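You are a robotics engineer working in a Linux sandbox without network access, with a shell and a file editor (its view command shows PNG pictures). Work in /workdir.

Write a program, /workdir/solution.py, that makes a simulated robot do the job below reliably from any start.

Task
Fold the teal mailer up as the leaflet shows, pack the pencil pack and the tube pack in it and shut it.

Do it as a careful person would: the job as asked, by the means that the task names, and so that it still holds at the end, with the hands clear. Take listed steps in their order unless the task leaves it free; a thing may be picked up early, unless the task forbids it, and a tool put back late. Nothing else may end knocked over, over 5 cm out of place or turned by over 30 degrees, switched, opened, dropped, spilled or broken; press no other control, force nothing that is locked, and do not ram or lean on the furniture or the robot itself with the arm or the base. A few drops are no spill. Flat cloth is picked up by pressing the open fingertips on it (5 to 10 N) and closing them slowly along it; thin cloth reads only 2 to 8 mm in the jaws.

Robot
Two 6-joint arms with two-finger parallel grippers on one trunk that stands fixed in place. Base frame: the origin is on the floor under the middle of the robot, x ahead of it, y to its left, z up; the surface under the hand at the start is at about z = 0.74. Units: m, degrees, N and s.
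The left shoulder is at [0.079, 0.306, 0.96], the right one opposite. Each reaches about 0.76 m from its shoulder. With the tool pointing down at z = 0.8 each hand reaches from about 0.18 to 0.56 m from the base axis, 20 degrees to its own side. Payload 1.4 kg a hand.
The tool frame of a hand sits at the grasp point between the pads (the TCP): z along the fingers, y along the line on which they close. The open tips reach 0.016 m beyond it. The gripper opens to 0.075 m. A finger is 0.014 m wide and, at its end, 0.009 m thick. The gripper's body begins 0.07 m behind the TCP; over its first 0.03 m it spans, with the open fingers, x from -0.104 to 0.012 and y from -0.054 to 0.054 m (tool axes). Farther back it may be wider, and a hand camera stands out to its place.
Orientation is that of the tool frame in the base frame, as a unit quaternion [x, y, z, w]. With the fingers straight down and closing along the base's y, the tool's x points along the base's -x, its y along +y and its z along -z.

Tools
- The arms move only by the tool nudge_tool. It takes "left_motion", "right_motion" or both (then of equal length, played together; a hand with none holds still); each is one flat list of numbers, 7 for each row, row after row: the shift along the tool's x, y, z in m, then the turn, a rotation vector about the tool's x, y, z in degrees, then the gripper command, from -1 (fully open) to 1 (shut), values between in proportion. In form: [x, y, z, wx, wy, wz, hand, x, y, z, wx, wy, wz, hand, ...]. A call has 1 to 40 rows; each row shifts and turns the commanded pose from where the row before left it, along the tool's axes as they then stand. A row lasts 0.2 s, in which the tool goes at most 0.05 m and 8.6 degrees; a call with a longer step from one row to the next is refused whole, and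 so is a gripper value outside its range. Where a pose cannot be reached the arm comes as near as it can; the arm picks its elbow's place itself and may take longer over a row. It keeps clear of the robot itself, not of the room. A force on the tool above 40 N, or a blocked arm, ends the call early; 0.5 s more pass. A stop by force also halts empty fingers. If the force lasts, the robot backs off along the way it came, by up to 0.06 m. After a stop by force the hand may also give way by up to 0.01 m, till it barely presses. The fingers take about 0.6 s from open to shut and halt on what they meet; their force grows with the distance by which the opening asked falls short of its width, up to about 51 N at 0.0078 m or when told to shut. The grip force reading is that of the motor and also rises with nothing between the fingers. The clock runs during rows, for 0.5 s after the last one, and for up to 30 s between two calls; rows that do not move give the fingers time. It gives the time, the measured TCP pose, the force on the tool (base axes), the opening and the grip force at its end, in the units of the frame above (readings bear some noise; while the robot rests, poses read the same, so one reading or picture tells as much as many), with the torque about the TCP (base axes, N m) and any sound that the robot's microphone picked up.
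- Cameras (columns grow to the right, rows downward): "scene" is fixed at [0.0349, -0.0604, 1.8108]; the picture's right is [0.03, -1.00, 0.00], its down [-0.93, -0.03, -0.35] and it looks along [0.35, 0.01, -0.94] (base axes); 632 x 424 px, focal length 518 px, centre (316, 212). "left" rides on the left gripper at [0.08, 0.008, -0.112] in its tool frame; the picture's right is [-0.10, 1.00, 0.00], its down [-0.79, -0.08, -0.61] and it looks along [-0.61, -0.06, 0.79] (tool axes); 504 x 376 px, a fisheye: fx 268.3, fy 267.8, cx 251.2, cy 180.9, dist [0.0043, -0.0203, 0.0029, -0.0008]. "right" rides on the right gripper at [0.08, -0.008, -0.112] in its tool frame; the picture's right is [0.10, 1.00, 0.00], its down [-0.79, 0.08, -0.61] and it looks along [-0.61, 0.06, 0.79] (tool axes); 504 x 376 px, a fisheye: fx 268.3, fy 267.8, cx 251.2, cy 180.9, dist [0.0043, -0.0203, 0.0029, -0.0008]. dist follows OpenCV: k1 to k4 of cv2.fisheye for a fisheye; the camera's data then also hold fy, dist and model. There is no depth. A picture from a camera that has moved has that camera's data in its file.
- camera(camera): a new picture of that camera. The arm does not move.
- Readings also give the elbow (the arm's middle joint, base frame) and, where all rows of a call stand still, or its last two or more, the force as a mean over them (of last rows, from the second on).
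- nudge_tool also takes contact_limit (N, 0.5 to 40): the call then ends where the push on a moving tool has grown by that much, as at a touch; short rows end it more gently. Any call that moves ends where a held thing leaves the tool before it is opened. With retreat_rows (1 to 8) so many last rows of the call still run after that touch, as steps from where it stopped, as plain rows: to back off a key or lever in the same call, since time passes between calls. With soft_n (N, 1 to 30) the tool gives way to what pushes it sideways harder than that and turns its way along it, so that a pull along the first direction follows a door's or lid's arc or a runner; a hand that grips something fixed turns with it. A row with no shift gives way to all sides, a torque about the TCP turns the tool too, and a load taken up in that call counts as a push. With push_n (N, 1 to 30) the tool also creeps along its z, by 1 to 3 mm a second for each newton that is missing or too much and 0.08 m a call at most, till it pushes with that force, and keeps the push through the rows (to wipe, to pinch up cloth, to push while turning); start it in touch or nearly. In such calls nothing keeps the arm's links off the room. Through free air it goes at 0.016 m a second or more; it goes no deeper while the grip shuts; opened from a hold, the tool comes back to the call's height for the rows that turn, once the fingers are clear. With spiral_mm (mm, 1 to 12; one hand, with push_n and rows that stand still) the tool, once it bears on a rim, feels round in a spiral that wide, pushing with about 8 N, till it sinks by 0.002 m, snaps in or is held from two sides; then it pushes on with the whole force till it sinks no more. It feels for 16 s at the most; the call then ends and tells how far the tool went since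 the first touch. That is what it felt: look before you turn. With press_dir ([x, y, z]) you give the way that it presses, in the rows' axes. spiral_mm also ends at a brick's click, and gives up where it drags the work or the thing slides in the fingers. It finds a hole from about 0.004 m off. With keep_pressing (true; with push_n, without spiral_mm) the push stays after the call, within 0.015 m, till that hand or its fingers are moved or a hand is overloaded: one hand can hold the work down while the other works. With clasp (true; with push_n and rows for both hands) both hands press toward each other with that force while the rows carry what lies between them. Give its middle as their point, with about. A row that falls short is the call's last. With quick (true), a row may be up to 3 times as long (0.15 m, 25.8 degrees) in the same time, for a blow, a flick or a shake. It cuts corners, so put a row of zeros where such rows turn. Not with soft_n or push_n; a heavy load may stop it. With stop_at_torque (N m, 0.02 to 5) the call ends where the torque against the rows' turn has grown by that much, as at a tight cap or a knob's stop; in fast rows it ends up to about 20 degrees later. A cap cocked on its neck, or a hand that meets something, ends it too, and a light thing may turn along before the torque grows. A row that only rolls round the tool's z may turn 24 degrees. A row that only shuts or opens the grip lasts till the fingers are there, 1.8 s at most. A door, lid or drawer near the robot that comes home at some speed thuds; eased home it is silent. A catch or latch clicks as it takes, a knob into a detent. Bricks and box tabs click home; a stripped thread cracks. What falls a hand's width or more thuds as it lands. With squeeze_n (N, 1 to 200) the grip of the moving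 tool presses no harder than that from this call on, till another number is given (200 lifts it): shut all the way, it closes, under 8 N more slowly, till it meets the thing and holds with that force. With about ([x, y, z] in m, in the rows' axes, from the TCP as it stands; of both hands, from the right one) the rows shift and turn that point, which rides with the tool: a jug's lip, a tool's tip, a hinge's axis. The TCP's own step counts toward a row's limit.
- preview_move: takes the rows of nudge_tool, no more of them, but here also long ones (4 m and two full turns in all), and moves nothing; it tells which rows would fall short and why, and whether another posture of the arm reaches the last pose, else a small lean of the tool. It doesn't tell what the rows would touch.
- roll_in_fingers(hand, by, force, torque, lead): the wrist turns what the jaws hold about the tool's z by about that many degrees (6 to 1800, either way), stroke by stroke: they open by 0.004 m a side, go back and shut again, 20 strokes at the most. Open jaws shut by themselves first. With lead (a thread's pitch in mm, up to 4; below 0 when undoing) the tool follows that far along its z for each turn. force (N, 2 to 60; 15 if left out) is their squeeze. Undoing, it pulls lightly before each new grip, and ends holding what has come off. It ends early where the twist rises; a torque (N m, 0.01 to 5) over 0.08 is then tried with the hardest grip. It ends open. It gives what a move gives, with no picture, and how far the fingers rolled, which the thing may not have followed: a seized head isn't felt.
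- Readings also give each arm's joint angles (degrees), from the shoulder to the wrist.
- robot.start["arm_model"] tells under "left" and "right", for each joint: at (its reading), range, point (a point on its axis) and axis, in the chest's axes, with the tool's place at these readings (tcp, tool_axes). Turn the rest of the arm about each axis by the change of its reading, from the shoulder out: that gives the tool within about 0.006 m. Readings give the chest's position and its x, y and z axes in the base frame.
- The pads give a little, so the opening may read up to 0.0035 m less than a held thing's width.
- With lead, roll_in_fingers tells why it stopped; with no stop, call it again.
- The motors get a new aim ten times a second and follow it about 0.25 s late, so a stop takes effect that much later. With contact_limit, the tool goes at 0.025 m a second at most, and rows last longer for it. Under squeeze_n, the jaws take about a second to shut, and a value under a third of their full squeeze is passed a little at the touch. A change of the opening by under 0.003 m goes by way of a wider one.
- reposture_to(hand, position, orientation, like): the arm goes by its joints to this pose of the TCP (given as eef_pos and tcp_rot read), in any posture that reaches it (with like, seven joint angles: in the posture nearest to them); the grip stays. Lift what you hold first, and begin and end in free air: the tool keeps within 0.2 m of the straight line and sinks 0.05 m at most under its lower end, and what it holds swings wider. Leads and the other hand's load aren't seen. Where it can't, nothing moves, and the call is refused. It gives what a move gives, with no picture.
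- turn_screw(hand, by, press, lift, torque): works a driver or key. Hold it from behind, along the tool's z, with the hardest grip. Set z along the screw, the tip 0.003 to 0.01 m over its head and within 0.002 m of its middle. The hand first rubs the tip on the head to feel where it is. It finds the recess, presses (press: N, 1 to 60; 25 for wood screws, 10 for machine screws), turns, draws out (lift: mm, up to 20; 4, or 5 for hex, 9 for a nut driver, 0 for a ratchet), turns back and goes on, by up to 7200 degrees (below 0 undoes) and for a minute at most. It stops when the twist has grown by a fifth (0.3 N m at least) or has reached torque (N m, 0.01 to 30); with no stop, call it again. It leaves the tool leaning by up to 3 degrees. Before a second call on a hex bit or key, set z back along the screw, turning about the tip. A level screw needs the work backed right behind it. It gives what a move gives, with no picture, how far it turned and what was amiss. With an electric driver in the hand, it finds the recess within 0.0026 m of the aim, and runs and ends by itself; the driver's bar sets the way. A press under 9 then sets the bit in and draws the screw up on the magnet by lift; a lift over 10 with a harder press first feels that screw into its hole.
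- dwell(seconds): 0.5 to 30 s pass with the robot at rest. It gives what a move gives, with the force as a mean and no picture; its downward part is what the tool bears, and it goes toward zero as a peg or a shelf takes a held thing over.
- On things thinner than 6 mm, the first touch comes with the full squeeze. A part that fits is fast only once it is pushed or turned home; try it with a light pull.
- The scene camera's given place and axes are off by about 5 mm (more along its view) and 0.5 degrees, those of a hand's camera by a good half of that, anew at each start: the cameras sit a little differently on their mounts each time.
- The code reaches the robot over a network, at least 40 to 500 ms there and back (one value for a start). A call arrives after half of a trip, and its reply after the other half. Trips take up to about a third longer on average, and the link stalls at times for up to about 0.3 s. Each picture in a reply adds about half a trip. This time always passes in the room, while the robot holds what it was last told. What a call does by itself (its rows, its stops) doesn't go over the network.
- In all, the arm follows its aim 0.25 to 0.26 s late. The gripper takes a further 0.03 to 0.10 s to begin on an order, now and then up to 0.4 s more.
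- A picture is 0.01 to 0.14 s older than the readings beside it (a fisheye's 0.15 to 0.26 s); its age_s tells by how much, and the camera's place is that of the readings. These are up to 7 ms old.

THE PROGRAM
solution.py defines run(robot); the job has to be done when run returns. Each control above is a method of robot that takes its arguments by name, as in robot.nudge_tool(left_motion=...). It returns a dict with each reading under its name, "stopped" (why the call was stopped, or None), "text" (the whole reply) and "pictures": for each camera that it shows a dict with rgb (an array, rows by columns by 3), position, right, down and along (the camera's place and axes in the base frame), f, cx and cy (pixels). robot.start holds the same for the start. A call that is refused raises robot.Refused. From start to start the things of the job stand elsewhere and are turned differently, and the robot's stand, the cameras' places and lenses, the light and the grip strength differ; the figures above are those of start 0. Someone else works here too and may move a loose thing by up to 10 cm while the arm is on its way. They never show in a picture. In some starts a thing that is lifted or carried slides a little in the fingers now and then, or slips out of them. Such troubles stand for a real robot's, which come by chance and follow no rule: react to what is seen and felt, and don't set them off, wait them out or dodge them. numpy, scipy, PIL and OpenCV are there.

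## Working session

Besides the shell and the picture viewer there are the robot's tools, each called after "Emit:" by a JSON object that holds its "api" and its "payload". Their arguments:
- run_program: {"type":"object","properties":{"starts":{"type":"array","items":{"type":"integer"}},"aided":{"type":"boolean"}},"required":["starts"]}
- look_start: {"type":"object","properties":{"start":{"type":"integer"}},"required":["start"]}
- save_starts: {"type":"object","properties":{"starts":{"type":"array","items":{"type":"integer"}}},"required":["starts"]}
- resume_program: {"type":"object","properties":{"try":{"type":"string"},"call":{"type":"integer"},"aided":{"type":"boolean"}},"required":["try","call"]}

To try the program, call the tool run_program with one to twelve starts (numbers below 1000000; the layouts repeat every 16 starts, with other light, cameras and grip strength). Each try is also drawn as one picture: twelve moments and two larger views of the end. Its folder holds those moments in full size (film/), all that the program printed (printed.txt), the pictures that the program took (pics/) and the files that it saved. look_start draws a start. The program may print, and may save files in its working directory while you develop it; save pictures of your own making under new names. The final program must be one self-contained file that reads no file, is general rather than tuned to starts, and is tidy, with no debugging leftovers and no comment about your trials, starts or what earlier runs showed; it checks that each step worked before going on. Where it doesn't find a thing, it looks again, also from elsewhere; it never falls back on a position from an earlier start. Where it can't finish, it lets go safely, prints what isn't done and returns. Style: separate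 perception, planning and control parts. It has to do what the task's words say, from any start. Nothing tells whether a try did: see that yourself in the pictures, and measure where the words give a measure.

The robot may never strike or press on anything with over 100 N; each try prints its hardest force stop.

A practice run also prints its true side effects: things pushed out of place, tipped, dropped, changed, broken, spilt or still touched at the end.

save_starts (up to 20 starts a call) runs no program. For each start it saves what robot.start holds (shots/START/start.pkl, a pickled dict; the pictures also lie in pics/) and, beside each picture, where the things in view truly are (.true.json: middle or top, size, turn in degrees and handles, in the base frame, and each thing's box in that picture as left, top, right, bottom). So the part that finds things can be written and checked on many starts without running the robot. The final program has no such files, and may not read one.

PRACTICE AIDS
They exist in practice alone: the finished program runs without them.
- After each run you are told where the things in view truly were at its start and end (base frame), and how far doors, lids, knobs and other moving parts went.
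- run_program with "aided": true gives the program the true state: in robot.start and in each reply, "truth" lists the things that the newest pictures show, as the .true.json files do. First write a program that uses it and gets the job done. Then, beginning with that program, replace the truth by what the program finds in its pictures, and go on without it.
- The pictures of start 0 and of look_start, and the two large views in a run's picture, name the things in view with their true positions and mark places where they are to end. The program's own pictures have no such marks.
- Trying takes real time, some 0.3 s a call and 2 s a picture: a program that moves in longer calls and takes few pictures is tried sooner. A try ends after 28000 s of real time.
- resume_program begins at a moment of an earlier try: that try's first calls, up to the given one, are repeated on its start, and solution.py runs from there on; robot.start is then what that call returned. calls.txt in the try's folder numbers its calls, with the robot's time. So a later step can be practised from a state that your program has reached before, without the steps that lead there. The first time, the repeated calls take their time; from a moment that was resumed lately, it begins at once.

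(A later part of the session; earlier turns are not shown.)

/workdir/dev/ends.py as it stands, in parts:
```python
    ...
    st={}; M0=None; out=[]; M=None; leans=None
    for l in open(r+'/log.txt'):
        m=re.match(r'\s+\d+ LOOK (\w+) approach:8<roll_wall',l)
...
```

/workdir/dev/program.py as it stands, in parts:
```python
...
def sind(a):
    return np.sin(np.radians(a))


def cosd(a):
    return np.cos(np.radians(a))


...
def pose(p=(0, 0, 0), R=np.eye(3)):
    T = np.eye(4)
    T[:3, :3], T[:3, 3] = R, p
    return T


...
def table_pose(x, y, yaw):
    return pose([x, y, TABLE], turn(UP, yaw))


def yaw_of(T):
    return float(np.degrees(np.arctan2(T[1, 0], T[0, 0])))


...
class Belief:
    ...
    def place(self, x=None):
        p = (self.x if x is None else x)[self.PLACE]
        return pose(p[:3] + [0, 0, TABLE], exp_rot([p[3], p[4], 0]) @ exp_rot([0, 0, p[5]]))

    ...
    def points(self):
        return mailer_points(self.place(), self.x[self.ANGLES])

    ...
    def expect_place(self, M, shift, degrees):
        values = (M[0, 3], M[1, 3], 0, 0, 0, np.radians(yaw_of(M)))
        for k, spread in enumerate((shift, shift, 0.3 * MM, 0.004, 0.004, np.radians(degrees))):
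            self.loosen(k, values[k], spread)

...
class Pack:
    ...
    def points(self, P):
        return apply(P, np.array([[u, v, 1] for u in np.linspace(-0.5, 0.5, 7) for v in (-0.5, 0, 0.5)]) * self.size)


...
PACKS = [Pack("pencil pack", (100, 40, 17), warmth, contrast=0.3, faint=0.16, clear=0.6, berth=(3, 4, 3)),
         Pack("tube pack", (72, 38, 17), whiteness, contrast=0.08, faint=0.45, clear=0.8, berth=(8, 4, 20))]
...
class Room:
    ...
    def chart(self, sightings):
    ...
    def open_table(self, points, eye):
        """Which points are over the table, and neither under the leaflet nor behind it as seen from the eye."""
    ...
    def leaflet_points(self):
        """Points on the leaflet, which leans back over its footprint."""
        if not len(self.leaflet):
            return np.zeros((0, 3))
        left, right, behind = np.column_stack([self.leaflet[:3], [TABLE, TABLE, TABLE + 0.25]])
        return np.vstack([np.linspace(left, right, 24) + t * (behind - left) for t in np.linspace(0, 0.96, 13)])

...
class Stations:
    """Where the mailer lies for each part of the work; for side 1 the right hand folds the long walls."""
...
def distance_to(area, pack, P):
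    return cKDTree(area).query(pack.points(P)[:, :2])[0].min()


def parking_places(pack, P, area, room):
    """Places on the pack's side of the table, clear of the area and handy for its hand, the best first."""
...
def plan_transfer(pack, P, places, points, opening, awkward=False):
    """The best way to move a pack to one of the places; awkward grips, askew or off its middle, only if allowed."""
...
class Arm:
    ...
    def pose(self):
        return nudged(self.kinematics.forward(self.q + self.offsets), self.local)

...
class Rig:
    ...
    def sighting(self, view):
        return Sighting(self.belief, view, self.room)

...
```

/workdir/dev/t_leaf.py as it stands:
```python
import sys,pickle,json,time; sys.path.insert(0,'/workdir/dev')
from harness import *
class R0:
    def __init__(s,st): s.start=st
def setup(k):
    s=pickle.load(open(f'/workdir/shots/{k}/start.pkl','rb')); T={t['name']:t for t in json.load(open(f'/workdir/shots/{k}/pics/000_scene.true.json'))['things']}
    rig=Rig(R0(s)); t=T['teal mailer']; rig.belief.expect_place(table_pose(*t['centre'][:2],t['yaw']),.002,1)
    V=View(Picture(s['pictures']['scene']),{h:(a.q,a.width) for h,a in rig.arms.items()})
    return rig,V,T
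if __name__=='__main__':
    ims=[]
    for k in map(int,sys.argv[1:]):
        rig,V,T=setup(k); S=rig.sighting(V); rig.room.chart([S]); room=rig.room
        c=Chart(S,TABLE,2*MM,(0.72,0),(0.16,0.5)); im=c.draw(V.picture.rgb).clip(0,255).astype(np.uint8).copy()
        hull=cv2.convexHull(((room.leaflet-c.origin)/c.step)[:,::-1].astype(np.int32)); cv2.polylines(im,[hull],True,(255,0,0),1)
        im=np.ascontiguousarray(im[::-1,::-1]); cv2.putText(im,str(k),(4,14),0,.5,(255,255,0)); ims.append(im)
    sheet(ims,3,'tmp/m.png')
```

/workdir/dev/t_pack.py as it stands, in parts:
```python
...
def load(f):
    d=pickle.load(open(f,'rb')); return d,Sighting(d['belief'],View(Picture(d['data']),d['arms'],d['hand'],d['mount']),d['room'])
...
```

```bash
cd /workdir; cat > dev/t_moved.py <<'E'
import sys; sys.path.insert(0,'/workdir/dev')
from t_leaf import *
from multiprocessing import Pool
tray=pickle.load(open('/workdir/runs/086_start85/step5.pkl','rb'))['job'].rig.belief
def one(k):
    rig,V,T=setup(k if k not in (2,7,15) else {2:2,7:23,15:15}[k]); room=rig.room; room.chart([rig.sighting(V)]); b=copy.deepcopy(tray); b.expect_place(Stations(room,1).sides,.001,1)
    rng=np.random.default_rng(k); out=[]; pts=np.vstack([b.points(),room.leaflet_points()])
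    for pack in PACKS:
        t=T.get(pack.name) or dict(centre=[.4,.3,0],yaw=0)
        for a in range(0,360,30):
            r=.1; P=table_pose(t['centre'][0]+r*cosd(a),t['centre'][1]+r*sind(a),t['yaw'])
            if P[0,3]<room.edge+.02 or not room.open_table(pack.points(P)-[.005,0,0],(.3,P[1,3])).all(): continue
            if distance_to(b.points()[:,:2],pack,P)<.02: continue
            if .3<P[0,3]<.5 and abs(P[1,3])>.2: out.append((k,pack.name,a,P,'easy')); continue
            res='direct' if plan_transfer(pack,P,[b.place()@pose(pack.berth)],pts,.07) else None
            if not res:
                places=parking_places(pack,P,b.points()[:,:2],room)[:4]
                res='park' if plan_transfer(pack,P,places,pts,.07) else 'awkward' if plan_transfer(pack,P,places,pts,.07,True) else 'narrow' if plan_transfer(pack,P,places,pts,pack.size[1]+.014,True) else 'NONE'
            out.append((k,pack.name,a,P,res))
    return out
if __name__=='__main__':
    with Pool(2) as p: res=sum(p.map(one,range(16),1),[])
    import collections; print(collections.Counter(r[4] for r in res))
    for k,n,a,P,r in res:
        if r in('NONE','narrow','awkward'): print(k,n,a,P[:2,3].round(3),round(yaw_of(P)),'d %.3f'%np.hypot(P[0,3]-.079,abs(P[1,3])-.306),r)
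E
time python dev/t_moved.py
```

```text
Counter({'direct': 166, 'easy': 108, 'awkward': 37, 'NONE': 2})
0 pencil pack 0 [0.591 0.234] 89 d 0.517 awkward
0 tube pack 0 [ 0.66  -0.453] -72 d 0.599 awkward
0 tube pack 30 [ 0.647 -0.403] -72 d 0.576 awkward
0 tube pack 330 [ 0.647 -0.503] -72 d 0.601 awkward
1 pencil pack 0 [0.722 0.324] 5 d 0.643 awkward
1 tube pack 60 [ 0.659 -0.074] 160 d 0.625 awkward
1 tube pack 90 [ 0.609 -0.061] 160 d 0.584 awkward
1 tube pack 330 [ 0.696 -0.211] 160 d 0.624 awkward
3 tube pack 60 [ 0.545 -0.123] 126 d 0.500 awkward
5 tube pack 60 [ 0.655 -0.388] 69 d 0.582 awkward
5 tube pack 90 [ 0.605 -0.375] 69 d 0.531 awkward
5 tube pack 240 [ 0.555 -0.562] 69 d 0.540 awkward
5 tube pack 270 [ 0.605 -0.575] 69 d 0.591 awkward
5 tube pack 300 [ 0.655 -0.562] 69 d 0.630 NONE
5 tube pack 330 [ 0.692 -0.525] 69 d 0.651 NONE
6 pencil pack 60 [0.646 0.299] -102 d 0.567 awkward
6 pencil pack 270 [0.596 0.112] -102 d 0.552 awkward
6 tube pack 0 [ 0.68  -0.294] -120 d 0.601 awkward
6 tube pack 30 [ 0.667 -0.244] -120 d 0.591 awkward
6 tube pack 300 [ 0.63  -0.381] -120 d 0.556 awkward
6 tube pack 330 [ 0.667 -0.344] -120 d 0.589 awkward
9 pencil pack 0 [0.646 0.373] 124 d 0.571 awkward
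9 pencil pack 30 [0.633 0.423] 124 d 0.566 awkward
9 pencil pack 60 [0.596 0.46 ] 124 d 0.539 awkward
9 tube pack 30 [ 0.595 -0.11 ] -11 d 0.552 awkward
10 pencil pack 0 [0.65  0.419] 118 d 0.582 awkward
10 pencil pack 30 [0.637 0.469] 118 d 0.581 awkward
10 pencil pack 60 [0.6   0.506] 118 d 0.558 awkward
10 pencil pack 90 [0.55  0.519] 118 d 0.517 awkward
10 pencil pack 330 [0.637 0.369] 118 d 0.561 awkward
10 tube pack 60 [0.635 0.035] -85 d 0.619 awkward
10 tube pack 270 [ 0.585 -0.152] -85 d 0.529 awkward
10 tube pack 300 [ 0.635 -0.139] -85 d 0.581 awkward
11 pencil pack 270 [0.562 0.169] -137 d 0.502 awkward
11 tube pack 0 [ 0.718 -0.369] 166 d 0.642 awkward
12 tube pack 0 [ 0.719 -0.341] -15 d 0.641 awkward
13 tube pack 0 [ 0.71  -0.422] -37 d 0.642 awkward
13 tube pack 30 [ 0.697 -0.372] -37 d 0.621 awkward
13 tube pack 330 [ 0.697 -0.472] -37 d 0.640 awkward
real	0m11.549s
user	0m21.290s
sys	0m0.216s
```

```bash
cd /workdir; cat runs/087_start1007/printed.txt | cut -c1-220; sed -n 1,140p runs/087_start1007/calls.txt | awk '{printf "%s:%s:%s ", $1,$2,substr($4,1,3)}'; echo; sed -n 1,140p src/b3_strokes.py
```

```text
Setback while trying to stand the front wall: the wing- flap does not come up
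1:2.8:nud 2:2.9:cam 3:3.0:cam 4:3.1:cam 5:34.9:nud 6:37.7:nud 7:37.8:cam 8:41.1:nud 9:43.2:nud 10:47.5:nud 11:48.6:nud 12:52.2:nud 13:53.4:nud 14:54.8:nud 15:57.6:nud 16:61.2:nud 17:61.2:cam 18:65.0:nud 19:66.5:nud 20:67.9:nud 21:68.9:nud 22:70.1:nud 23:72.0:nud 24:73.2:nud 25:73.9:rep 26:75.3:nud 27:75.4:cam 28:78.8:nud 29:80.2:nud 30:81.5:nud 31:82.7:nud 32:84.0:nud 33:85.8:nud 34:87.1:nud 35:87.9:rep 36:89.2:nud 37:89.3:cam 38:93.7:nud 39:95.0:nud 40:96.4:nud 41:97.4:nud 42:98.6:nud 43:100.4:nud 44:101.5:nud 45:102.3:rep 46:103.7:nud 47:103.8:cam 48:107.7:nud 49:109.1:nud 50:110.5:nud 51:111.5:nud 52:112.7:nud 53:114.5:nud 54:115.7:nud 55:116.5:rep 56:117.8:nud 57:117.9:cam 58:122.2:nud 59:123.5:nud 60:124.9:nud 61:125.8:nud 62:127.0:nud 63:128.8:nud 64:129.9:nud 65:130.7:rep 66:132.1:nud 67:132.2:cam 68:137.0:nud 69:138.4:nud 70:139.7:nud 71:140.9:nud 72:142.1:nud 73:143.9:nud 74:145.0:nud 75:145.8:rep 76:147.2:nud 77:147.3:cam 78:150.8:nud 79:152.2:nud 80:153.5:nud 81:154.7:nud 82:155.9:nud 83:157.7:nud 84:160.1:nud 85:160.8:rep 86:163.2:nud 87:164.0:rep 88:166.0:nud 89:166.1:cam 90:169.0:cam 91:180.4:nud 92:182.9:nud 93:183.0:cam 94:186.7:nud 95:188.1:nud 96:189.5:nud 97:190.4:nud 98:191.6:nud 99:193.4:nud 100:194.6:nud 101:195.3:rep 102:196.7:nud 103:196.8:cam 104:201.6:nud 105:203.0:nud 106:204.3:nud 107:205.4:nud 108:206.6:nud 109:208.5:nud 110:209.7:nud 111:210.4:rep 112:211.8:nud 113:211.9:cam 114:216.1:nud 115:217.5:nud 116:218.9:nud 117:221.1:nud 118:224.2:nud 119:227.8:nud 120:229.3:nud 121:231.7:nud 122:233.1:nud 123:233.1:cam 124:239.3:nud 125:239.4:cam 126:243.4:nud 127:246.2:nud 128:247.2:nud 129:248.4:nud 130:249.6:nud 131:250.7:nud 132:252.2:rep 133:256.9:nud 134:256.9:cam 135:260.6:nud 136:261.9:nud 137:263.3:nud 138:265.5:nud 139:268.5:nud 140:272.1:nud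 
from b2_planning import *


def perch(hand, x=0.30, y=0.39, z=0.99, roll=35, lean=0):
    """Open jaws high over the table, the camera looking ahead and inward."""
    return Way(pose([x, y * SIDE[hand], z], aim(lean, 0, 180 - roll * SIDE[hand])), OPEN)


PERCHES = [(0.30, 0.27, 0.99, 25), (0.40, 0.16, 0.95, 0), (0.27, 0.24, 0.94, 0, 20), (0.42, 0.40, 0.95, -10),
           (0.27, 0.16, 0.97, 60)]


def aim(lean_u, lean_v, roll):
    """A hand that points down, leans toward +u and +v, and has its camera at the azimuth roll."""
    return exp_rot(np.radians([-lean_v, lean_u, 0])) @ frame(-UP, np.array([cosd(roll), sind(roll), 0]))


def lookout(hand, spot):
    """Open jaws over a spot, which the hand's camera then sees clear of the fingers."""
    home = unit((KINEMATICS[hand].shoulder - spot) * [1, 1, 0])
    attitudes = [turn(np.cross(UP, home), lean) @ aim(0, 0, roll) for lean in (0, 20, -20)
                 for roll in range(0, 360, 45)]
    return max((Way(pose(spot - 0.14 * R[:, 2], R), OPEN) for R in attitudes),
               key=lambda way: min(comfort(hand, way), 25))


def at(M, p, R, side=1, opening=0, force=(0, 0, 0), point=(0, 0, TIP)):
    """The way that puts a point of the tool at p in the frame M, mirrored in u for side -1; p and opening in mm."""
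    flip, handed = np.array([side, 1, 1]), np.array([1, side, 1])
    point = np.array(point) * handed
    R = flip[:, None] * R * handed
    T = pose(np.array(p) * MM * flip - R @ point, R)
    return Way(M @ T, opening * MM, M[:3, :3] @ (np.array(force) * flip), point)


def backed(way, back, up=0.0):
    """The way drawn back along the fingers and raised."""
    return Way(shifted(way.T, UP * up - way.T[:3, 2] * back), way.opening)


def ray(degrees):
    return np.array([cosd(degrees), sind(degrees)])


def tip_corners(R):
    """The corners of the shut fingertips from their middle, in mm."""
    return np.array([[x, y, 0] for x in (-7, 7) for y in (-8, 8)]) @ R.T


def rest_angle(peak):
    """Where a crease springs back to from this angle."""
    return max(0.6 * (peak - 14), 0.0)


class Handle:
    """A place on a flap's free edge and how a hand is turned to it. x runs outward from the crease, in mm."""

    PRESS, HEEL, LOW, STANDING = 24, -45.5, 21, 36

    def __init__(self, name, hand, sense, along, pitch=0):
        panel = PANELS[INDEX[name]]
        out = np.cross(UP, panel.axis)
        self.name, self.hand, self.sense, self.along, self.pitch = name, hand, sense, along, pitch
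        self.length = ((panel.outline - panel.hinge) @ out).max() / MM
        self.frame = pose(panel.hinge + panel.axis * along * MM, np.column_stack([out, -panel.axis, UP]))
        self.root, self.lift = self.length - 77, 48 if name == "tuck" else 40

    def way(self, M, x, w, lean, offset=0, opening=0, force=(0, 0), pitched=1.0):
        """The fingertips' middle, or a point offset outward from it, at x and w; the hand leans outward."""
        R = aim(lean, 0, -90 * self.sense) @ turn(EY, self.pitch * pitched)
        return at(M @ self.frame, (x, 0, w), R, 1, opening, (force[0], 0, force[1]),
                  (0, -self.sense * offset * MM, TIP))

    def where(self, M, T, offset):
        return apply(inverse(M @ self.frame) @ T, [0, -self.sense * offset * MM, TIP])[::2] / MM

    def tipped(self, M, T):
        """The share of a pinch's lift by which a hand has tipped."""
        x, _, w = T[:3, 2] @ (M @ self.frame)[:3, :3]
        return float(np.clip((3.5 - np.degrees(np.arctan2(-x, -w))) / (self.lift + 3.5), 0, 1))

    def held(self, M, angle, depth, opening=0, up=0, press=0):
        x, w = (self.length - depth) * ray(angle)
        return self.way(M, x, w + 1.5 + up, 90 - angle, 0, opening, (0, -press))

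    def pinching(self, M, x, w, lift=0.0, press=0, heel=HEEL, opening=75):
        """The inner finger's heel on the flap's root; the hand tips inward about it by this share of the lift."""
        return self.way(M, x, w, 3.5 - lift * (self.lift + 3.5), heel, opening,
                        (-press * min(lift, 0.2), -press), lift ** 2)

    def pinch_ways(self, M):
        """The extremes of a pinch: one finger presses beside the crease while the other lifts the edge."""
        pressing = [self.pinching(M, self.root, 0, lift, self.PRESS) for lift in (1, 0, 0.5, 0.75)]
        return [self.pinching(M, self.root, 60)] + pressing

    def entry(self, M, angle, depth, standing):
        """The ways by which the jaws close on a standing flap from above, or on a low one from beyond its edge."""
        x, w = self.length * ray(angle)
        if standing:
            w = min(self.length - depth, w - 13)
            x = (x + w * cosd(angle) / sind(angle)) / 2
            return {"near": [self.way(M, x, w + 50, 2, 0, 40)], "astride": [self.way(M, x, w, 2, 0, 40)],
                    "close": [self.way(M, x, w, 2, 0, opening) for opening in (20, 10, 0, 0, 0)]
                    + [self.held(M, 88, depth)]}
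        x, w = x + 8.3 - 0.62 * depth, max(w - 6.9 - 0.79 * depth, 5)
        return {"near": [self.way(M, x + 30, w + up, 38, 26, 36) for up in (50, 10)],
                "astride": [self.way(M, x + out, w, 38, 26, 36) for out in (25, 0)],
                "close": [self.way(M, x, w + 1, 38, 12, 8)] + [self.way(M, x - 2, w + 7, 38, 8) for _ in range(3)]
                + [self.held(M, 62, depth)]}


def back_wall_ways(M, handle, back, lid, tuck):
    """By the tuck, pull a flat back wall and the lid up taut; then, by the lid, fold the wall over and back."""
    def chain(wall, lid, lean, beyond, opening=0, pull=0):
        x, w = 58 * ray(wall) + 99.5 * ray(lid) + beyond * ray(lean)
        return handle.way(M, x, w + 1.5, 90 - lean, 0, opening, pull * ray(lid))

    def deep(wall, push, opening=0, beyond=-24):
        lid = max(44 + (wall - 42) * 0.22, wall - 86)
        return chain(wall, lid, lid, beyond, opening, -push)

    wall, slope = (42, 44) if back < 12 else (back, back + lid)
    gape = 40 if back < 12 and tuck < 40 else 60
    fold = ((55, 0), (70, 0), (85, 0), (100, 0), (115, 2), (130, 4), (142, 5), (150, 8), (158, 12))
    return {"pull": [chain(t, t, max(57, t), 33, pull=4) for t in (5, 15, 30, 45, 60, 70, 80)],
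            "lower": [chain(t, t, max(48, t), 33, pull=2) for t in (65, 52, 42)], "open": [chain(42, 44, 46, 33, gape)],
            "near": [chain(wall, slope, max(slope + tuck / 2, 36), 80, gape)],
            "slide": [chain(wall, slope, max(slope, 36), -24, gape)],
            "clamp": [chain(wall, slope, max(slope, 36), -24)],
            "fold": [deep(*key) for key in fold if key[0] > wall],
            "crease": [deep(*key) for key in ((165, 17), (171, 22), (175, 27))],
            "stand": [deep(*key) for key in ((168, 15), (158, 8), (145, 4), (130, 0), (115, 0), (100, 0), (92, 0))],
            "free": [deep(92, 0, 70)], "leave": [deep(92, 0, 70, 70)]}


def floor_hold(M, side, up=0, press=0, out=0):
    return at(M, (20, -20 - out, 3 + up), aim(0, -28, 0), side, 0, (0, 0, -press), (0, FINGER, TIP))


def front_hold(M, side, u, w, lean, outward=0, opening=0, wall=90):
```

```bash
cd /workdir; grep -H "stopped" runs/08[2-6]_start*/log.txt | sed 's/runs\///; s/\/log.txt//' | awk '{s=$0; sub(/.*stopped.: /,"",s); print $1,$2,substr(s,1,90)}' | head -70; grep -h "tip_up" runs/086_start8[013]/log.txt | cut -c1-200 | head -40
```

```text
082_start32:25 tip_up:23<pinch 'stopped in row 5 (right hand): the arm was blocked (hand on something outside); the comma
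082_start32:SETBACK tip_up:23<pinch 082_start32:SETBACK tip_up:23<pinch stopped in row 5 (right hand): the arm was blocked (ha
082_start32:41 tip_up:20<pinch 'stopped in row 19 (right hand): the arm was blocked (hand on something outside); the comm
082_start32:56 tip_up:23<pinch 'stopped in row 5 (right hand): the arm was blocked (hand on something outside); the comma
082_start32:SETBACK tip_up:23<pinch 082_start32:SETBACK tip_up:23<pinch stopped in row 5 (right hand): the arm was blocked (ha
082_start34:84 tip_up:18<pinch 'stopped in row 3 (left hand): the force on the tool passed its limit at 40 N (the reading
082_start40:34 tip_up:20<pinch 'stopped in row 20 (right hand): the arm was blocked (hand on something outside); the comm
082_start40:47 tip_up:23<pinch 'stopped in row 5 (right hand): the arm was blocked (hand on something outside); the comma
082_start40:SETBACK tip_up:23<pinch 082_start40:SETBACK tip_up:23<pinch stopped in row 5 (right hand): the arm was blocked (ha
082_start43:62 tip_up:18<pinch 'stopped in row 2 (right hand): the force on the tool passed its limit at 40 N (the readin
082_start45:24 tip_up:20<pinch 'stopped in row 15 (right hand): the arm was blocked (hand on something outside); the comm
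082_start45:36 tip_up:20<pinch 'stopped in row 15 (right hand): the arm was blocked (hand on something outside); the comm
082_start45:48 tip_up:20<pinch 'stopped in row 15 (right hand): the arm was blocked; the commanded pose is now the measur
082_start45:70 tip_up:20<pinch 'stopped in row 15 (right hand): the arm was blocked (hand on something outside); the comm
082_start45:83 tip_up:23<pinch 'stopped in row 5 (right hand): the arm was blocked (hand on something outside); the comma
082_start45:SETBACK tip_up:23<pinch 082_start45:SETBACK tip_up:23<pinch stopped in row 5 (right hand): the arm was blocked (ha
082_start45:116 tip_up:18<pinch 'stopped in row 2 (right hand): the force on the tool passed its limit at 40 N (the readin
082_start45:126 tip_up:18<pinch 'stopped in row 2 (right hand): the force on the tool passed its limit at 40 N (the readin
082_start45:136 tip_up:18<pinch 'stopped in row 3 (right hand): the force on the tool passed its limit at 40 N (the readin
082_start45:173 clamp:11<crease_back 'stopped in row 4 (left hand): the force on the tool passed its limit at 40 N (the reading
082_start45:SETBACK clamp:11<crease_back 082_start45:SETBACK clamp:11<crease_back stopped in row 4 (left hand): the force on the to
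082_start47:21 tip_up:18<pinch 'stopped in row 5 (right hand): the force on the tool passed its limit at 40 N (the readin
082_start47:31 tip_up:18<pinch 'stopped in row 2 (right hand): the force on the tool passed its limit at 40 N (the readin
082_start47:116 tip_up:18<pinch 'stopped in row 2 (right hand): the force on the tool passed its limit at 40 N (the readin
083_start37:193 let_go:6 'stopped in row 5 (left hand): the force on the tool passed its limit at 40 N (the reading
083_start37:program.Setback: stopped 083_start37:program.Setback: stopped in row 5 (left hand): the force on the tool passed it
084_start48:27 tip_up:25<pinch 'stopped in row 5 (right hand): the arm was blocked (hand on something outside); the comma
084_start48:40 tip_up:25<pinch 'stopped in row 5 (right hand): the arm was blocked (hand on something outside); the comma
084_start48:54 tip_up:20<pinch 'stopped in row 19 (right hand): the arm was blocked (hand on something outside); the comm
084_start48:255 lift:4<stow 'stopped in row 3 (right hand): the held thing left the tool; the commanded pose is now th
084_start48:SETBACK lift:4<stow 084_start48:SETBACK lift:4<stow stopped in row 3 (right hand): the held thing left the too
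084_start48:256 let_go:6<withdraw 'stopped in row 1 (right hand): the held thing left the tool; the commanded pose is now th
084_start49:77 tip_up:18<pinch 'stopped in row 2 (right hand): the force on the tool passed its limit at 40 N (the readin
084_start49:322 seat:8<double_up 'stopped in row 5 (left hand): the held thing left the tool; the commanded pose is now the
084_start49:SETBACK seat:8<double_up 084_start49:SETBACK seat:8<double_up stopped in row 5 (left hand): the held thing left the
084_start51:52 tip_up:18<pinch 'stopped in row 3 (left hand): the force on the tool passed its limit at 40 N (the reading
084_start51:116 tip_up:18<pinch 'stopped in row 1 (right hand): the force on the tool passed its limit at 40 N (the readin
084_start51:250 roll_wall:13<roll_side 'stopped in row 14 (right hand): the held thing left the tool; the commanded pose is now t
084_start51:SETBACK roll_wall:13<roll_side 084_start51:SETBACK roll_wall:13<roll_side stopped in row 14 (right hand): the held thing 
084_start52:60 tip_up:19<pinch 'stopped in row 2 (right hand): the force on the tool passed its limit at 40 N (the readin
084_start52:184 roll_wall:12<roll_side 'stopped in row 4 (right hand): the force on the tool passed its limit at 43 N (the readin
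084_start52:SETBACK roll_wall:12<roll_side 084_start52:SETBACK roll_wall:12<roll_side stopped in row 4 (right hand): the force on the
084_start53:35 tip_up:19<pinch 'stopped in row 2 (right hand): the force on the tool passed its limit at 40 N (the readin
084_start56:47 tip_up:20<pinch 'stopped in row 20 (right hand): the arm was blocked (hand on something outside); the comm
084_start56:59 tip_up:20<pinch 'stopped in row 20 (right hand): the arm was blocked (hand on something outside); the comm
084_start56:93 tip_up:25<pinch 'stopped in row 2 (right hand): the force on the tool passed its limit at 40 N (the readin
084_start57:100 tip_up:18<pinch 'stopped in row 2 (right hand): the force on the tool passed its limit at 40 N (the readin
084_start59:265 shut:4 'stopped in row 12 (left hand): the held thing left the tool; the commanded pose is now th
084_start59:SETBACK shut:4 084_start59:SETBACK shut:4 stopped in row 12 (left hand): the held thing left the tool; th
084_start62:188 seat:8<double_up 'stopped in row 3 (left hand): the held thing left the tool; the commanded pose is now the
084_start62:SETBACK seat:8<double_up 084_start62:SETBACK seat:8<double_up stopped in row 3 (left hand): the held thing left the
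084_start62:213 seat:8<double_up 'stopped in row 2 (left hand): the held thing left the tool; the commanded pose is now the
084_start62:SETBACK seat:8<double_up 084_start62:SETBACK seat:8<double_up stopped in row 2 (left hand): the held thing left the
084_start62:278 seat:8<double_up 'stopped in row 3 (left hand): the held thing left the tool; the commanded pose is now the
084_start62:SETBACK seat:8<double_up 084_start62:SETBACK seat:8<double_up stopped in row 3 (left hand): the held thing left the
084_start62:313 seat:8<double_up 'stopped in row 5 (left hand): the force on the tool passed its limit at 40 N (the reading
084_start62:SETBACK seat:8<double_up 084_start62:SETBACK seat:8<double_up stopped in row 5 (left hand): the force on the tool p
084_start63:21 tip_up:18<pinch 'stopped in row 3 (right hand): the force on the tool passed its limit at 40 N (the readin
084_start63:31 tip_up:18<pinch 'stopped in row 2 (right hand): the force on the tool passed its limit at 40 N (the readin
084_start63:116 tip_up:18<pinch 'stopped in row 8 (right hand): the force on the tool passed its limit at 40 N (the readin
085_start49:77 tip_up:18<pinch 'stopped in row 2 (right hand): the force on the tool passed its limit at 40 N (the readin
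085_start51:42 tip_up:18<pinch 'stopped in row 3 (left hand): the force on the tool passed its limit at 40 N (the reading
085_start51:106 tip_up:18<pinch 'stopped in row 1 (right hand): the force on the tool passed its limit at 40 N (the readin
085_start51:243 let_go:6<roll_wall 'stopped in row 1 (right hand): the held thing left the tool; the commanded pose is now th
085_start51:SETBACK let_go:6<roll_wall 085_start51:SETBACK let_go:6<roll_wall stopped in row 1 (right hand): the held thing left 
085_start51:330 stow:11<put_in 'stopped in row 9 (right hand): the held thing left the tool; the commanded pose is now th
085_start51:SETBACK stow:11<put_in 085_start51:SETBACK stow:11<put_in stopped in row 9 (right hand): the held thing left the 
085_start52:230 retire:5<withdraw 'stopped in row 8 (left hand): the force on the tool passed its limit at 47 N (the reading
085_start52:233 retire:5<withdraw 'stopped in row 4 (left hand): the force on the tool passed its limit at 58 N (the reading
085_start57:88 tip_up:18<pinch 'stopped in row 1 (right hand): the force on the tool passed its limit at 40 N (the readin
19 tip_up:4<pinch t72/370 [343 -154 -101]  |R[36 182 12] e[1 -1 2] r[-0 0 -0] F[0 -1 0] w74.8 g0 
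20 tip_up:6<pinch t73/371 [343 -154 -101]  |R[34 182 3] e[-1 -2 -0] r[-0 0 -0] F[1 -2 4] w74.7 g0 
21 tip_up:8<pinch t74/372 [343 -154 -101]  |R[38 183 -2] e[3 1 -3] r[1 -1 0] F[1 -5 20] w74.1 g0 
22 tip_up:19<pinch t77/375 [345 -155 -101]  |R[37 186 -3] e[2 4 -4] r[1 -1 0] F[1 2 17] w68.2 g8 
23 tip_up:21<pinch t80/379 [345 -155 -101] tuck=12 |R[37 182 -5] e[2 -4 -5] r[-1 0 0] F[-0 5 16] w66.6 g8 
24 tip_up:23<pinch t84/386 [337 -155 -101] tuck=0 |R[38 168 -13] e[3 -14 -11] r[-3 -1 0] F[0 2 8] w36.2 g0 
25 tip_up:28<pinch t86/388 [339 -155 -101]  |R[35 201 24] e[-0 23 24] r[6 2 -2] F[0 1 0] w74.7 g0 {'stopped': 'stopped in row 5 (right hand): the arm was blocked (hand on something outside); the comma
26 tip_up:28<pinch t88/390 [338 -155 -101]  |R[36 182 3] e[1 -6 -9] r[-2 -1 1] F[0 1 0] w74.7 g0 
27 tip_up:30<pinch t90/394 [338 -155 -101]  |R[36 179 66] e[1 -10 -15] r[-4 -1 1] F[1 -4 1] w74.7 g0 
32 tip_up:4<pinch t98/414 [338 -155 -101]  |R[35 181 11] e[-0 -2 1] r[-0 -0 1] F[-0 1 0] w74.7 g0 
33 tip_up:6<pinch t100/415 [338 -155 -101]  |R[35 185 2] e[-0 1 -1] r[0 -0 0] F[1 -2 1] w74.7 g0 
34 tip_up:8<pinch t101/417 [338 -155 -101]  |R[38 186 -2] e[3 1 -3] r[0 -1 1] F[0 -4 20] w74.1 g0 
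35 tip_up:19<pinch t103/419 [341 -155 -101]  |R[38 188 -4] e[3 3 -5] r[1 -0 1] F[0 -3 20] w63.8 g5 
36 tip_up:21<pinch t106/423 [341 -156 -101] tuck=12 |R[36 185 -5] e[1 -6 -5] r[-1 1 1] F[0 6 15] w61.7 g9 
37 tip_up:23<pinch t111/429 [334 -156 -101] tuck=2 |R[34 184 -2] e[-1 -2 -1] r[-0 1 0] F[-0 0 -0] w37.4 g0 {'stopped': 'stopped in row 19 (right hand): the arm was blocked (hand on something outside);
38 tip_up:28<pinch t113/431 [334 -156 -101]  |R[34 197 16] e[-1 6 5] r[1 -0 -0] F[1 1 0] w74.8 g0 
39 tip_up:30<pinch t115/433 [331 -155 -101]  |R[36 185 70] e[1 -6 -9] r[-2 -2 1] F[-1 -4 -0] w75.3 g0 
44 tip_up:4<pinch t123/445 [331 -155 -101]  |R[36 183 7] e[1 -0 -3] r[-1 -0 0] F[-1 2 -1] w75.3 g0 
45 tip_up:6<pinch t125/446 [331 -155 -101]  |R[37 184 2] e[2 0 -1] r[-0 0 -0] F[-1 -0 3] w75.2 g0 
46 tip_up:8<pinch t126/447 [331 -155 -101]  |R[38 183 -3] e[3 -0 -4] r[0 -1 0] F[0 -5 22] w74.1 g0 
47 tip_up:19<pinch t128/450 [335 -156 -101]  |R[39 189 -4] e[4 5 -5] r[1 -1 0] F[-0 -1 19] w63.5 g4 
48 tip_up:21<pinch t132/454 [335 -156 -101] tuck=13 |R[37 187 -5] e[2 -5 -5] r[-2 0 0] F[-1 7 15] w60.9 g11 
49 tip_up:23<pinch t137/460 [319 -153 -102]  |R[36 184 -3] e[1 -4 -1] r[-1 1 -0] F[-0 -1 0] w37.2 g0 {'stopped': 'stopped in row 19 (right hand): the arm was blocked (hand on something outside); the c
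50 tip_up:28<pinch t138/461 [319 -152 -102]  |R[34 198 15] e[-1 6 5] r[1 -0 -0] F[2 1 0] w74.8 g0 
51 tip_up:30<pinch t140/464 [318 -152 -102]  |R[35 187 70] e[0 -5 -9] r[-2 -1 1] F[2 -4 -1] w74.9 g0 
56 tip_up:4<pinch t149/478 [318 -152 -102]  |R[36 179 8] e[1 -4 -2] r[-1 0 0] F[0 2 -0] w74.9 g0 
57 tip_up:6<pinch t150/480 [318 -152 -102]  |R[35 188 2] e[-0 2 -1] r[0 0 0] F[0 -2 1] w74.9 g0 
58 tip_up:8<pinch t152/481 [318 -152 -102]  |R[38 188 -2] e[3 0 -3] r[0 -1 1] F[-0 -5 21] w74.3 g0 
59 tip_up:19<pinch t154/484 [323 -153 -102]  |R[38 192 -4] e[3 4 -5] r[1 -1 1] F[1 -2 19] w57.6 g10 
60 tip_up:21<pinch t156/486 [323 -153 -102] tuck=25 |R[36 192 -5] e[1 -6 -4] r[-1 0 1] F[-0 6 16] w56.4 g11 
61 tip_up:23<pinch t161/492 [304 -148 -103] tuck=60 |R[37 183 -9] e[2 -9 -7] r[-2 -0 0] F[-1 3 11] w41.6 g9 
62 tip_up:28<pinch t163/495 [305 -148 -103] tuck=27 |R[34 207 18] e[-1 19 19] r[5 2 -2] F[1 0 1] w74.7 g0 {'stopped': 'stopped in row 5 (right hand): the arm was blocked (hand on something outside); t
63 tip_up:28<pinch t164/497 [304 -147 -103]  |R[36 190 2] e[1 -6 -7] r[-2 -1 1] F[1 0 0] w74.7 g0 
64 tip_up:30<pinch t166/498 [304 -147 -103]  |R[37 190 65] e[2 -7 -12] r[-3 -2 1] F[0 -2 0] w74.7 g0 
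69 tip_up:4<pinch t175/516 [304 -147 -103]  |R[35 182 8] e[0 -1 -2] r[-1 -0 0] F[0 2 -1] w74.7 g0 
70 tip_up:6<pinch t176/517 [304 -147 -103]  |R[35 184 2] e[-0 -0 -1] r[-0 0 0] F[1 -3 0] w74.7 g0 
71 tip_up:8<pinch t178/518 [304 -147 -103]  |R[36 185 -2] e[1 1 -3] r[0 -1 0] F[2 -7 22] w74.0 g0 
72 tip_up:19<pinch t180/521 [308 -148 -103]  |R[37 186 -4] e[2 2 -5] r[1 -1 0] F[1 -3 20] w56.8 g5 
73 tip_up:21<pinch t182/523 [308 -148 -103] tuck=40 |R[37 187 -5] e[2 -5 -5] r[-1 -0 1] F[-1 5 17] w53.2 g9 
74 tip_up:23<pinch t186/529 [290 -144 -104] tuck=83 |R[39 177 -11] e[4 -10 -9] r[-3 -0 0] F[1 -1 13] w37.6 g2 
```

```bash
cd /workdir; for f in runs/08[2456]_start*/log.txt; do grep -B1 -H "tip_up:1[89].*force on the tool" $f | sed 's/runs\///; s/\/log.txt//; s/{.stopped.: .stopped in//; s/(.*//' | cut -c1-160; done | grep -v '^--' | head -70
```

```text
082_start34-83 tip_up:8<pinch t225/523 [384 38 0]  |L[-36 186 -1] e[-1 2 -2] r[2 0 -1] F[1 -5 24] w74.0 g0 
082_start34:84 tip_up:18<pinch t226/525 [384 39 0]  |L[-40 185 3] e[-5 1 2] r[1 1 -1] F[0 0 0] w68.6 g0  row 3 
082_start43-61 tip_up:8<pinch t165/463 [388 -32 -180]  |R[36 188 -2] e[1 4 -3] r[2 -0 0] F[2 -6 21] w74.3 g0 
082_start43:62 tip_up:18<pinch t166/465 [388 -33 -180]  |R[39 186 2] e[4 2 1] r[1 -1 0] F[-1 0 0] w71.4 g0  row 2 
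082_start45-115 tip_up:8<pinch t292/635 [392 -32 -179]  |R[37 187 -2] e[2 4 -3] r[2 -1 -0] F[1 -4 22] w74.7 g0 
082_start45:116 tip_up:18<pinch t292/637 [392 -33 -179]  |R[40 186 1] e[5 2 0] r[1 -1 -0] F[-0 -0 1] w71.9 g0  row 2 
082_start45-125 tip_up:8<pinch t307/660 [392 -33 -179]  |R[37 186 -1] e[2 4 -2] r[2 -0 -0] F[1 -5 23] w74.3 g0 
082_start45:126 tip_up:18<pinch t308/662 [392 -34 -179]  |R[40 186 2] e[5 3 1] r[1 -1 -0] F[-1 -0 0] w71.1 g0  row 2 
082_start45-135 tip_up:8<pinch t323/688 [392 -34 -179]  |R[37 186 -2] e[2 3 -3] r[2 -0 0] F[2 -5 24] w74.5 g0 
082_start45:136 tip_up:18<pinch t324/690 [391 -35 -179]  |R[40 185 2] e[5 2 1] r[1 -1 0] F[0 -1 0] w69.2 g0  row 3 
082_start47-20 tip_up:8<pinch t69/321 [437 -29 108]  |R[-51 175 -1] e[-3 4 -2] r[1 2 0] F[5 -0 24] w73.9 g0 
082_start47:21 tip_up:18<pinch t71/324 [437 -29 108]  |R[-49 177 3] e[-1 7 2] r[1 1 0] F[1 -0 1] w65.2 g0  row 5 
082_start47-30 tip_up:8<pinch t85/350 [437 -29 108]  |R[-51 173 -2] e[-3 3 -3] r[0 2 -0] F[6 0 22] w74.4 g0 
082_start47:31 tip_up:18<pinch t86/352 [437 -31 108]  |R[-49 175 2] e[-1 5 1] r[1 1 -0] F[1 1 0] w68.7 g0  row 2 
082_start47-115 tip_up:8<pinch t274/731 [389 -29 -180]  |R[39 187 -2] e[4 2 -3] r[2 -0 0] F[2 -7 22] w73.9 g0 
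082_start47:116 tip_up:18<pinch t275/733 [388 -31 -180]  |R[40 185 2] e[5 0 1] r[1 -1 0] F[-0 -1 -1] w70.8 g0  row 2 
084_start49-76 tip_up:8<pinch t202/380 [388 -31 -180]  |R[36 187 -3] e[1 3 -4] r[2 -0 0] F[0 -2 20] w73.9 g0 
084_start49:77 tip_up:18<pinch t203/382 [388 -32 -180]  |R[37 185 1] e[2 2 0] r[1 -0 0] F[-1 -1 0] w70.9 g0  row 2 
084_start51-51 tip_up:8<pinch t144/334 [393 -6 -91]  |L[-61 -41 -2] e[-1 -6 -3] r[-3 -0 0] F[-0 7 23] w73.8 g0 
084_start51:52 tip_up:18<pinch t145/336 [391 -5 -91]  |L[-63 -36 3] e[-3 -1 2] r[-1 0 0] F[-0 0 1] w68.7 g0  row 3 
084_start51-115 tip_up:8<pinch t277/691 [384 -36 179]  |R[36 187 -2] e[1 2 -3] r[2 -0 0] F[1 -6 23] w73.9 g0 
084_start51:116 tip_up:18<pinch t278/692 [384 -37 179]  |R[40 185 2] e[5 -0 1] r[1 -1 0] F[-0 0 1] w70.9 g0  row 1 
084_start52-59 tip_up:18<pinch t162/342 [428 -81 64]  |R[-61 -35 0] e[-1 -3 -1] r[-2 1 -0] F[-0 2 22] w73.2 g5 
084_start52:60 tip_up:19<pinch t163/344 [425 -82 63]  |R[-65 -30 6] e[-5 4 5] r[8 2 -0] F[0 -1 0] w69.5 g0  row 2 
084_start53-34 tip_up:18<pinch t93/202 [520 -235 157]  |R[61 -36 0] e[1 -3 -1] r[-1 -1 0] F[1 3 21] w65.0 g6 
084_start53:35 tip_up:19<pinch t94/204 [516 -237 159]  |R[63 -35 5] e[3 1 4] r[8 -1 0] F[-1 -1 1] w62.6 g0  row 2 
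084_start57-99 tip_up:8<pinch t259/641 [388 -28 -179]  |R[35 186 -2] e[-0 2 -3] r[2 0 0] F[-0 -6 24] w74.5 g0 
084_start57:100 tip_up:18<pinch t260/642 [388 -28 -180]  |R[38 184 2] e[3 -0 1] r[1 -1 0] F[0 1 0] w69.0 g0  row 2 
084_start63-20 tip_up:8<pinch t75/161 [437 -29 108]  |R[-51 172 -2] e[-3 2 -3] r[-0 2 0] F[3 0 23] w74.2 g0 
084_start63:21 tip_up:18<pinch t76/164 [437 -30 108]  |R[-49 174 2] e[-1 4 1] r[1 1 0] F[1 -0 0] w66.7 g0  row 3 
084_start63-30 tip_up:8<pinch t92/189 [437 -30 108]  |R[-51 172 -2] e[-3 1 -3] r[0 2 -0] F[5 0 21] w74.2 g0 
084_start63:31 tip_up:18<pinch t93/191 [437 -30 108]  |R[-49 174 2] e[-1 3 1] r[1 1 -0] F[0 0 0] w71.3 g0  row 2 
084_start63-115 tip_up:8<pinch t306/541 [391 -32 180]  |R[37 186 -3] e[2 3 -4] r[2 -0 0] F[-1 -4 22] w75.0 g0 
084_start63:116 tip_up:18<pinch t309/544 [391 -32 179]  |R[39 183 2] e[4 -0 1] r[0 -1 0] F[-0 -1 -0] w68.4 g0  row 8 
085_start49-76 tip_up:8<pinch t224/465 [387 -29 -180]  |R[39 186 -3] e[4 2 -4] r[2 -1 0] F[-0 -5 22] w73.7 g0 
085_start49:77 tip_up:18<pinch t225/466 [386 -31 -180]  |R[39 186 1] e[4 2 -0] r[1 -1 0] F[-0 -1 1] w71.0 g0  row 2 
085_start51-41 tip_up:8<pinch t117/368 [390 -10 -91]  |L[-60 -39 -2] e[0 -6 -3] r[-3 -1 0] F[1 4 22] w74.4 g0 
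085_start51:42 tip_up:18<pinch t118/370 [391 -10 -91]  |L[-60 -34 3] e[0 -1 2] r[-1 -0 0] F[1 1 5] w68.8 g0  row 3 
085_start51-105 tip_up:8<pinch t249/520 [387 -36 179]  |R[36 186 -1] e[1 2 -2] r[2 0 0] F[0 -5 23] w74.3 g0 
085_start51:106 tip_up:18<pinch t250/521 [387 -37 179]  |R[40 183 2] e[5 -0 1] r[1 -1 0] F[1 -0 0] w71.1 g0  row 1 
085_start57-87 tip_up:8<pinch t225/475 [388 -29 -179]  |R[34 187 -1] e[-1 3 -2] r[2 0 1] F[-1 -5 23] w74.6 g0 
085_start57:88 tip_up:18<pinch t226/475 [388 -30 -179]  |R[37 185 3] e[2 1 2] r[1 -1 0] F[-2 -1 1] w71.4 g0  row 1 
085_start63-20 tip_up:8<pinch t76/323 [437 -29 108]  |R[-50 172 -2] e[-3 1 -3] r[0 2 0] F[3 1 22] w74.3 g0 
085_start63:21 tip_up:18<pinch t77/325 [437 -29 108]  |R[-48 174 2] e[-1 4 1] r[1 1 0] F[-0 -1 -0] w69.1 g0  row 2 
085_start63-30 tip_up:8<pinch t94/337 [437 -29 108]  |R[-51 171 -2] e[-3 1 -3] r[0 2 -0] F[5 1 21] w74.3 g0 
085_start63:31 tip_up:18<pinch t95/338 [437 -30 107]  |R[-48 174 2] e[0 3 1] r[1 1 -0] F[1 -0 -1] w65.9 g0  row 4 
085_start63-40 tip_up:8<pinch t111/353 [437 -30 107]  |R[-51 172 -2] e[-3 1 -3] r[0 2 -0] F[5 -0 23] w74.5 g0 
085_start63:41 tip_up:18<pinch t112/354 [437 -32 107]  |R[-49 174 2] e[-1 4 1] r[1 1 -0] F[1 -0 0] w69.0 g0  row 2 
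085_start63-50 tip_up:8<pinch t129/376 [437 -31 107]  |R[-51 173 -2] e[-3 3 -3] r[0 2 0] F[5 0 22] w74.1 g0 
085_start63:51 tip_up:18<pinch t130/378 [438 -33 107]  |R[-49 175 2] e[-1 5 1] r[1 1 0] F[-1 -0 0] w68.6 g0  row 3 
085_start63-60 tip_up:8<pinch t147/396 [438 -33 107]  |R[-51 172 -2] e[-3 2 -3] r[-0 2 0] F[6 1 22] w73.7 g0 
085_start63:61 tip_up:18<pinch t149/397 [438 -34 107]  |R[-49 175 2] e[-1 4 1] r[1 1 0] F[-0 -0 -0] w65.6 g0  row 3 
085_start64-90 tip_up:8<pinch t257/502 [340 -142 -116]  |R[-58 -36 2] e[2 -3 1] r[-2 -0 0] F[2 4 24] w74.2 g0 
085_start64:91 tip_up:18<pinch t258/505 [339 -141 -116]  |R[-56 -34 6] e[4 -1 5] r[-1 -1 0] F[0 1 -0] w71.3 g0  row 2 
085_start64-110 tip_up:8<pinch t296/540 [344 -143 -117]  |R[-63 -38 1] e[-3 -5 0] r[-2 1 0] F[-0 2 24] w74.1 g0 
085_start64:111 tip_up:18<pinch t298/541 [342 -143 -117]  |R[-61 -33 6] e[-1 -0 5] r[-0 -0 0] F[1 -1 -0] w63.3 g0  row 6 
085_start72-58 tip_up:18<pinch t182/435 [350 -138 -110]  |R[-32 -36 1] e[-2 -4 0] r[-2 1 -0] F[0 -1 24] w74.8 g5 
085_start72:59 tip_up:19<pinch t183/436 [350 -138 -110]  |R[-31 -31 5] e[-1 -1 3] r[7 0 -0] F[-0 -0 -0] w71.6 g0  row 2 
085_start76-23 tip_up:8<pinch t79/262 [364 -69 -70]  |R[62 -43 -1] e[2 -8 -2] r[-2 -1 -0] F[1 5 25] w74.5 g0 
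085_start76:24 tip_up:18<pinch t80/263 [363 -69 -70]  |R[59 -40 4] e[-1 -5 3] r[-2 1 -0] F[1 -1 6] w67.9 g0  row 2 
085_start76-85 tip_up:8<pinch t212/419 [394 -32 -179]  |R[36 188 -2] e[1 4 -3] r[2 -0 0] F[-0 -5 22] w74.6 g0 
085_start76:86 tip_up:18<pinch t213/420 [394 -33 -179]  |R[37 186 1] e[2 2 0] r[1 -1 -0] F[-0 -0 1] w71.7 g0  row 2 
085_start76-95 tip_up:8<pinch t226/433 [394 -33 -179]  |R[38 187 -2] e[3 4 -3] r[2 -1 0] F[0 -5 22] w73.9 g0 
085_start76:96 tip_up:18<pinch t226/434 [394 -34 -179]  |R[41 185 2] e[6 2 1] r[1 -1 -0] F[-0 -0 -0] w70.9 g0  row 2 
085_start76-105 tip_up:8<pinch t239/447 [394 -34 -179]  |R[37 187 -2] e[2 3 -3] r[2 -0 0] F[0 -6 21] w74.4 g0 
085_start76:106 tip_up:18<pinch t240/448 [394 -34 -179]  |R[40 184 3] e[5 1 2] r[1 -1 0] F[-0 -0 -1] w66.6 g0  row 3 
086_start86-31 tip_up:8<pinch t96/429 [419 -23 -88]  |R[-56 -76 2] e[-2 -3 1] r[-1 1 0] F[8 -2 21] w74.1 g0 
086_start86:32 tip_up:19<pinch t98/430 [418 -26 -87]  |R[-52 -80 7] e[2 -7 6] r[-2 1 0] F[-1 2 -1] w66.3 g0  row 3 
```

```bash
cd /workdir; grep -H -B3 -A4 "SETBACK" runs/086_start{52,71}/log.txt | sed 's/runs\///; s/\/log.txt//' | cut -c1-330 | head -60; grep -h SETBACK runs/086_*/log.txt | cut -c1-200; cat runs/087_start100[16]/printed.txt
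```

```text
086_start52-32 clamp:12<hop t110/438 [538 -39 61] tuck=60 |L[-1 222 32] e[-1 -2 1] r[-0 0 0] F[-1 2 1] w1.6 g56 
086_start52-33 carry:2<hop t111/440 [470 -73 61] lid=2 |L[-19 237 35] e[2 -2 2] r[-1 0 0] F[0 -1 0] w1.6 g56 
086_start52-34 bend:2<release t112/441 [470 -73 61]  |L[2 223 35] e[2 -2 4] r[-1 0 0] F[1 -1 1] w1.6 g55 {'left hand out of reach, approached as far as the arm can': "row 1 (row 1: the arm would meet the robot's body; short by 0.006 m and 1.0 degrees)"}
086_start52:SETBACK bend:2<release the left hand fell short: row 1 (row 1: the arm would meet the robot's body; short by 0.006 m and 1.0 degrees)
086_start52-35 let_go:6<withdraw t113/442 [470 -73 61]  |L[2 223 35] e[0 -33 -81] r[0 0 0] F[1 -0 0] w1.6 g56 {'left hand out of reach, approached as far as the arm can': "row 1 (row 1: the arm would meet the robot's body; short by 0.006 m and 1.0 degrees)"}
086_start52-36 let_go:6<withdraw t115/444 [470 -73 61] tuck=51 |L[-0 261 113] e[-2 5 -3] r[1 -0 -0] F[1 0 -1] w25.7 g0 
086_start52-37 retire:6<withdraw t120/448 [470 -73 61]  |L[319 380 232] e[-1 3 -2] r[2 -0 -0] F[-1 1 -0] w75.0 g0 
086_start52-38 _anchor:6<retire t121/448 [470 -73 61]  
--
086_start71-   98 LOOK right approach:8<clamp good n92 s0.76 a0.96 loc[-0 1 1] dM[-1 4 -1]   2.7s
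086_start71-99 clamp:11<crease_back t292/707 [369 -32 180]  |L[23 -34 1] e[3 -13 -2] r[-4 0 -0] F[1 -3 23] w0.1 g42 |R[2 244 12] e[2 -1 1] r[-0 -0 -0] F[-1 1 -2] w35.8 g0 
086_start71-100 clamp:12<crease_back t294/710 [369 -33 180] front=60 tuck=50 |L[24 -31 5] e[4 -10 2] r[-2 -1 0] F[-0 -0 -0] w0.1 g0 |R[0 229 27] e[0 4 -4] r[-11 0 0] F[-1 0 1] w1.8 g59 {'stopped': 'stopped in row 4 (left hand): the force on the tool passed its limit at 40 N (the readings are from after the stop); the commanded p
086_start71:SETBACK clamp:12<crease_back stopped in row 4 (left hand): the force on the tool passed its limit at 40 N (the readings are from after the stop); the commanded pose is now the measured one
086_start71-101 let_go:6<withdraw t297/714 [369 -33 180]  |L[25 -52 89] e[2 2 -2] r[-1 0 -0] F[1 -0 -1] w24.0 g0 
086_start71-102 let_go:6<withdraw t300/717 [369 -33 180] tuck=40 |R[11 274 98] e[-1 2 -1] r[1 0 -0] F[-0 -1 -1] w25.7 g0 
086_start71-103 retire:6<withdraw t303/720 [369 -33 180]  |L[76 -421 241] e[-0 3 7] r[-1 1 -0] F[0 -0 -0] w74.8 g0 
086_start71-104 _anchor:6<retire t304/721 [369 -33 180]  
SETBACK bend:2<release the left hand fell short: row 1 (row 1: the arm would meet the robot's body; short by 0.006 m and 1.0 degrees)
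SETBACK stow:11<put_in stopped in row 11 (right hand): the held thing left the tool; the commanded pose is now the measured one
SETBACK clamp:12<crease_back stopped in row 4 (left hand): the force on the tool passed its limit at 40 N (the readings are from after the stop); the commanded pose is now the measured one
SETBACK take:29<set_aside the pencil pack is not in the jaws
SETBACK double_up:10<roll_wall stopped in row 5 (left hand): the held thing left the tool; the commanded pose is now the measured one
SETBACK stow:11<put_in stopped in row 19 (left hand): the held thing left the tool; the commanded pose is now the measured one
Setback while trying to stand the front wall: the tube pack is not in the jaws
Setback while trying to stand the front wall: the right hand cannot reach [0.389 0.035 0.774]
Setback while trying to stand the front wall: the right hand cannot reach [0.447 0.038 0.813]
```

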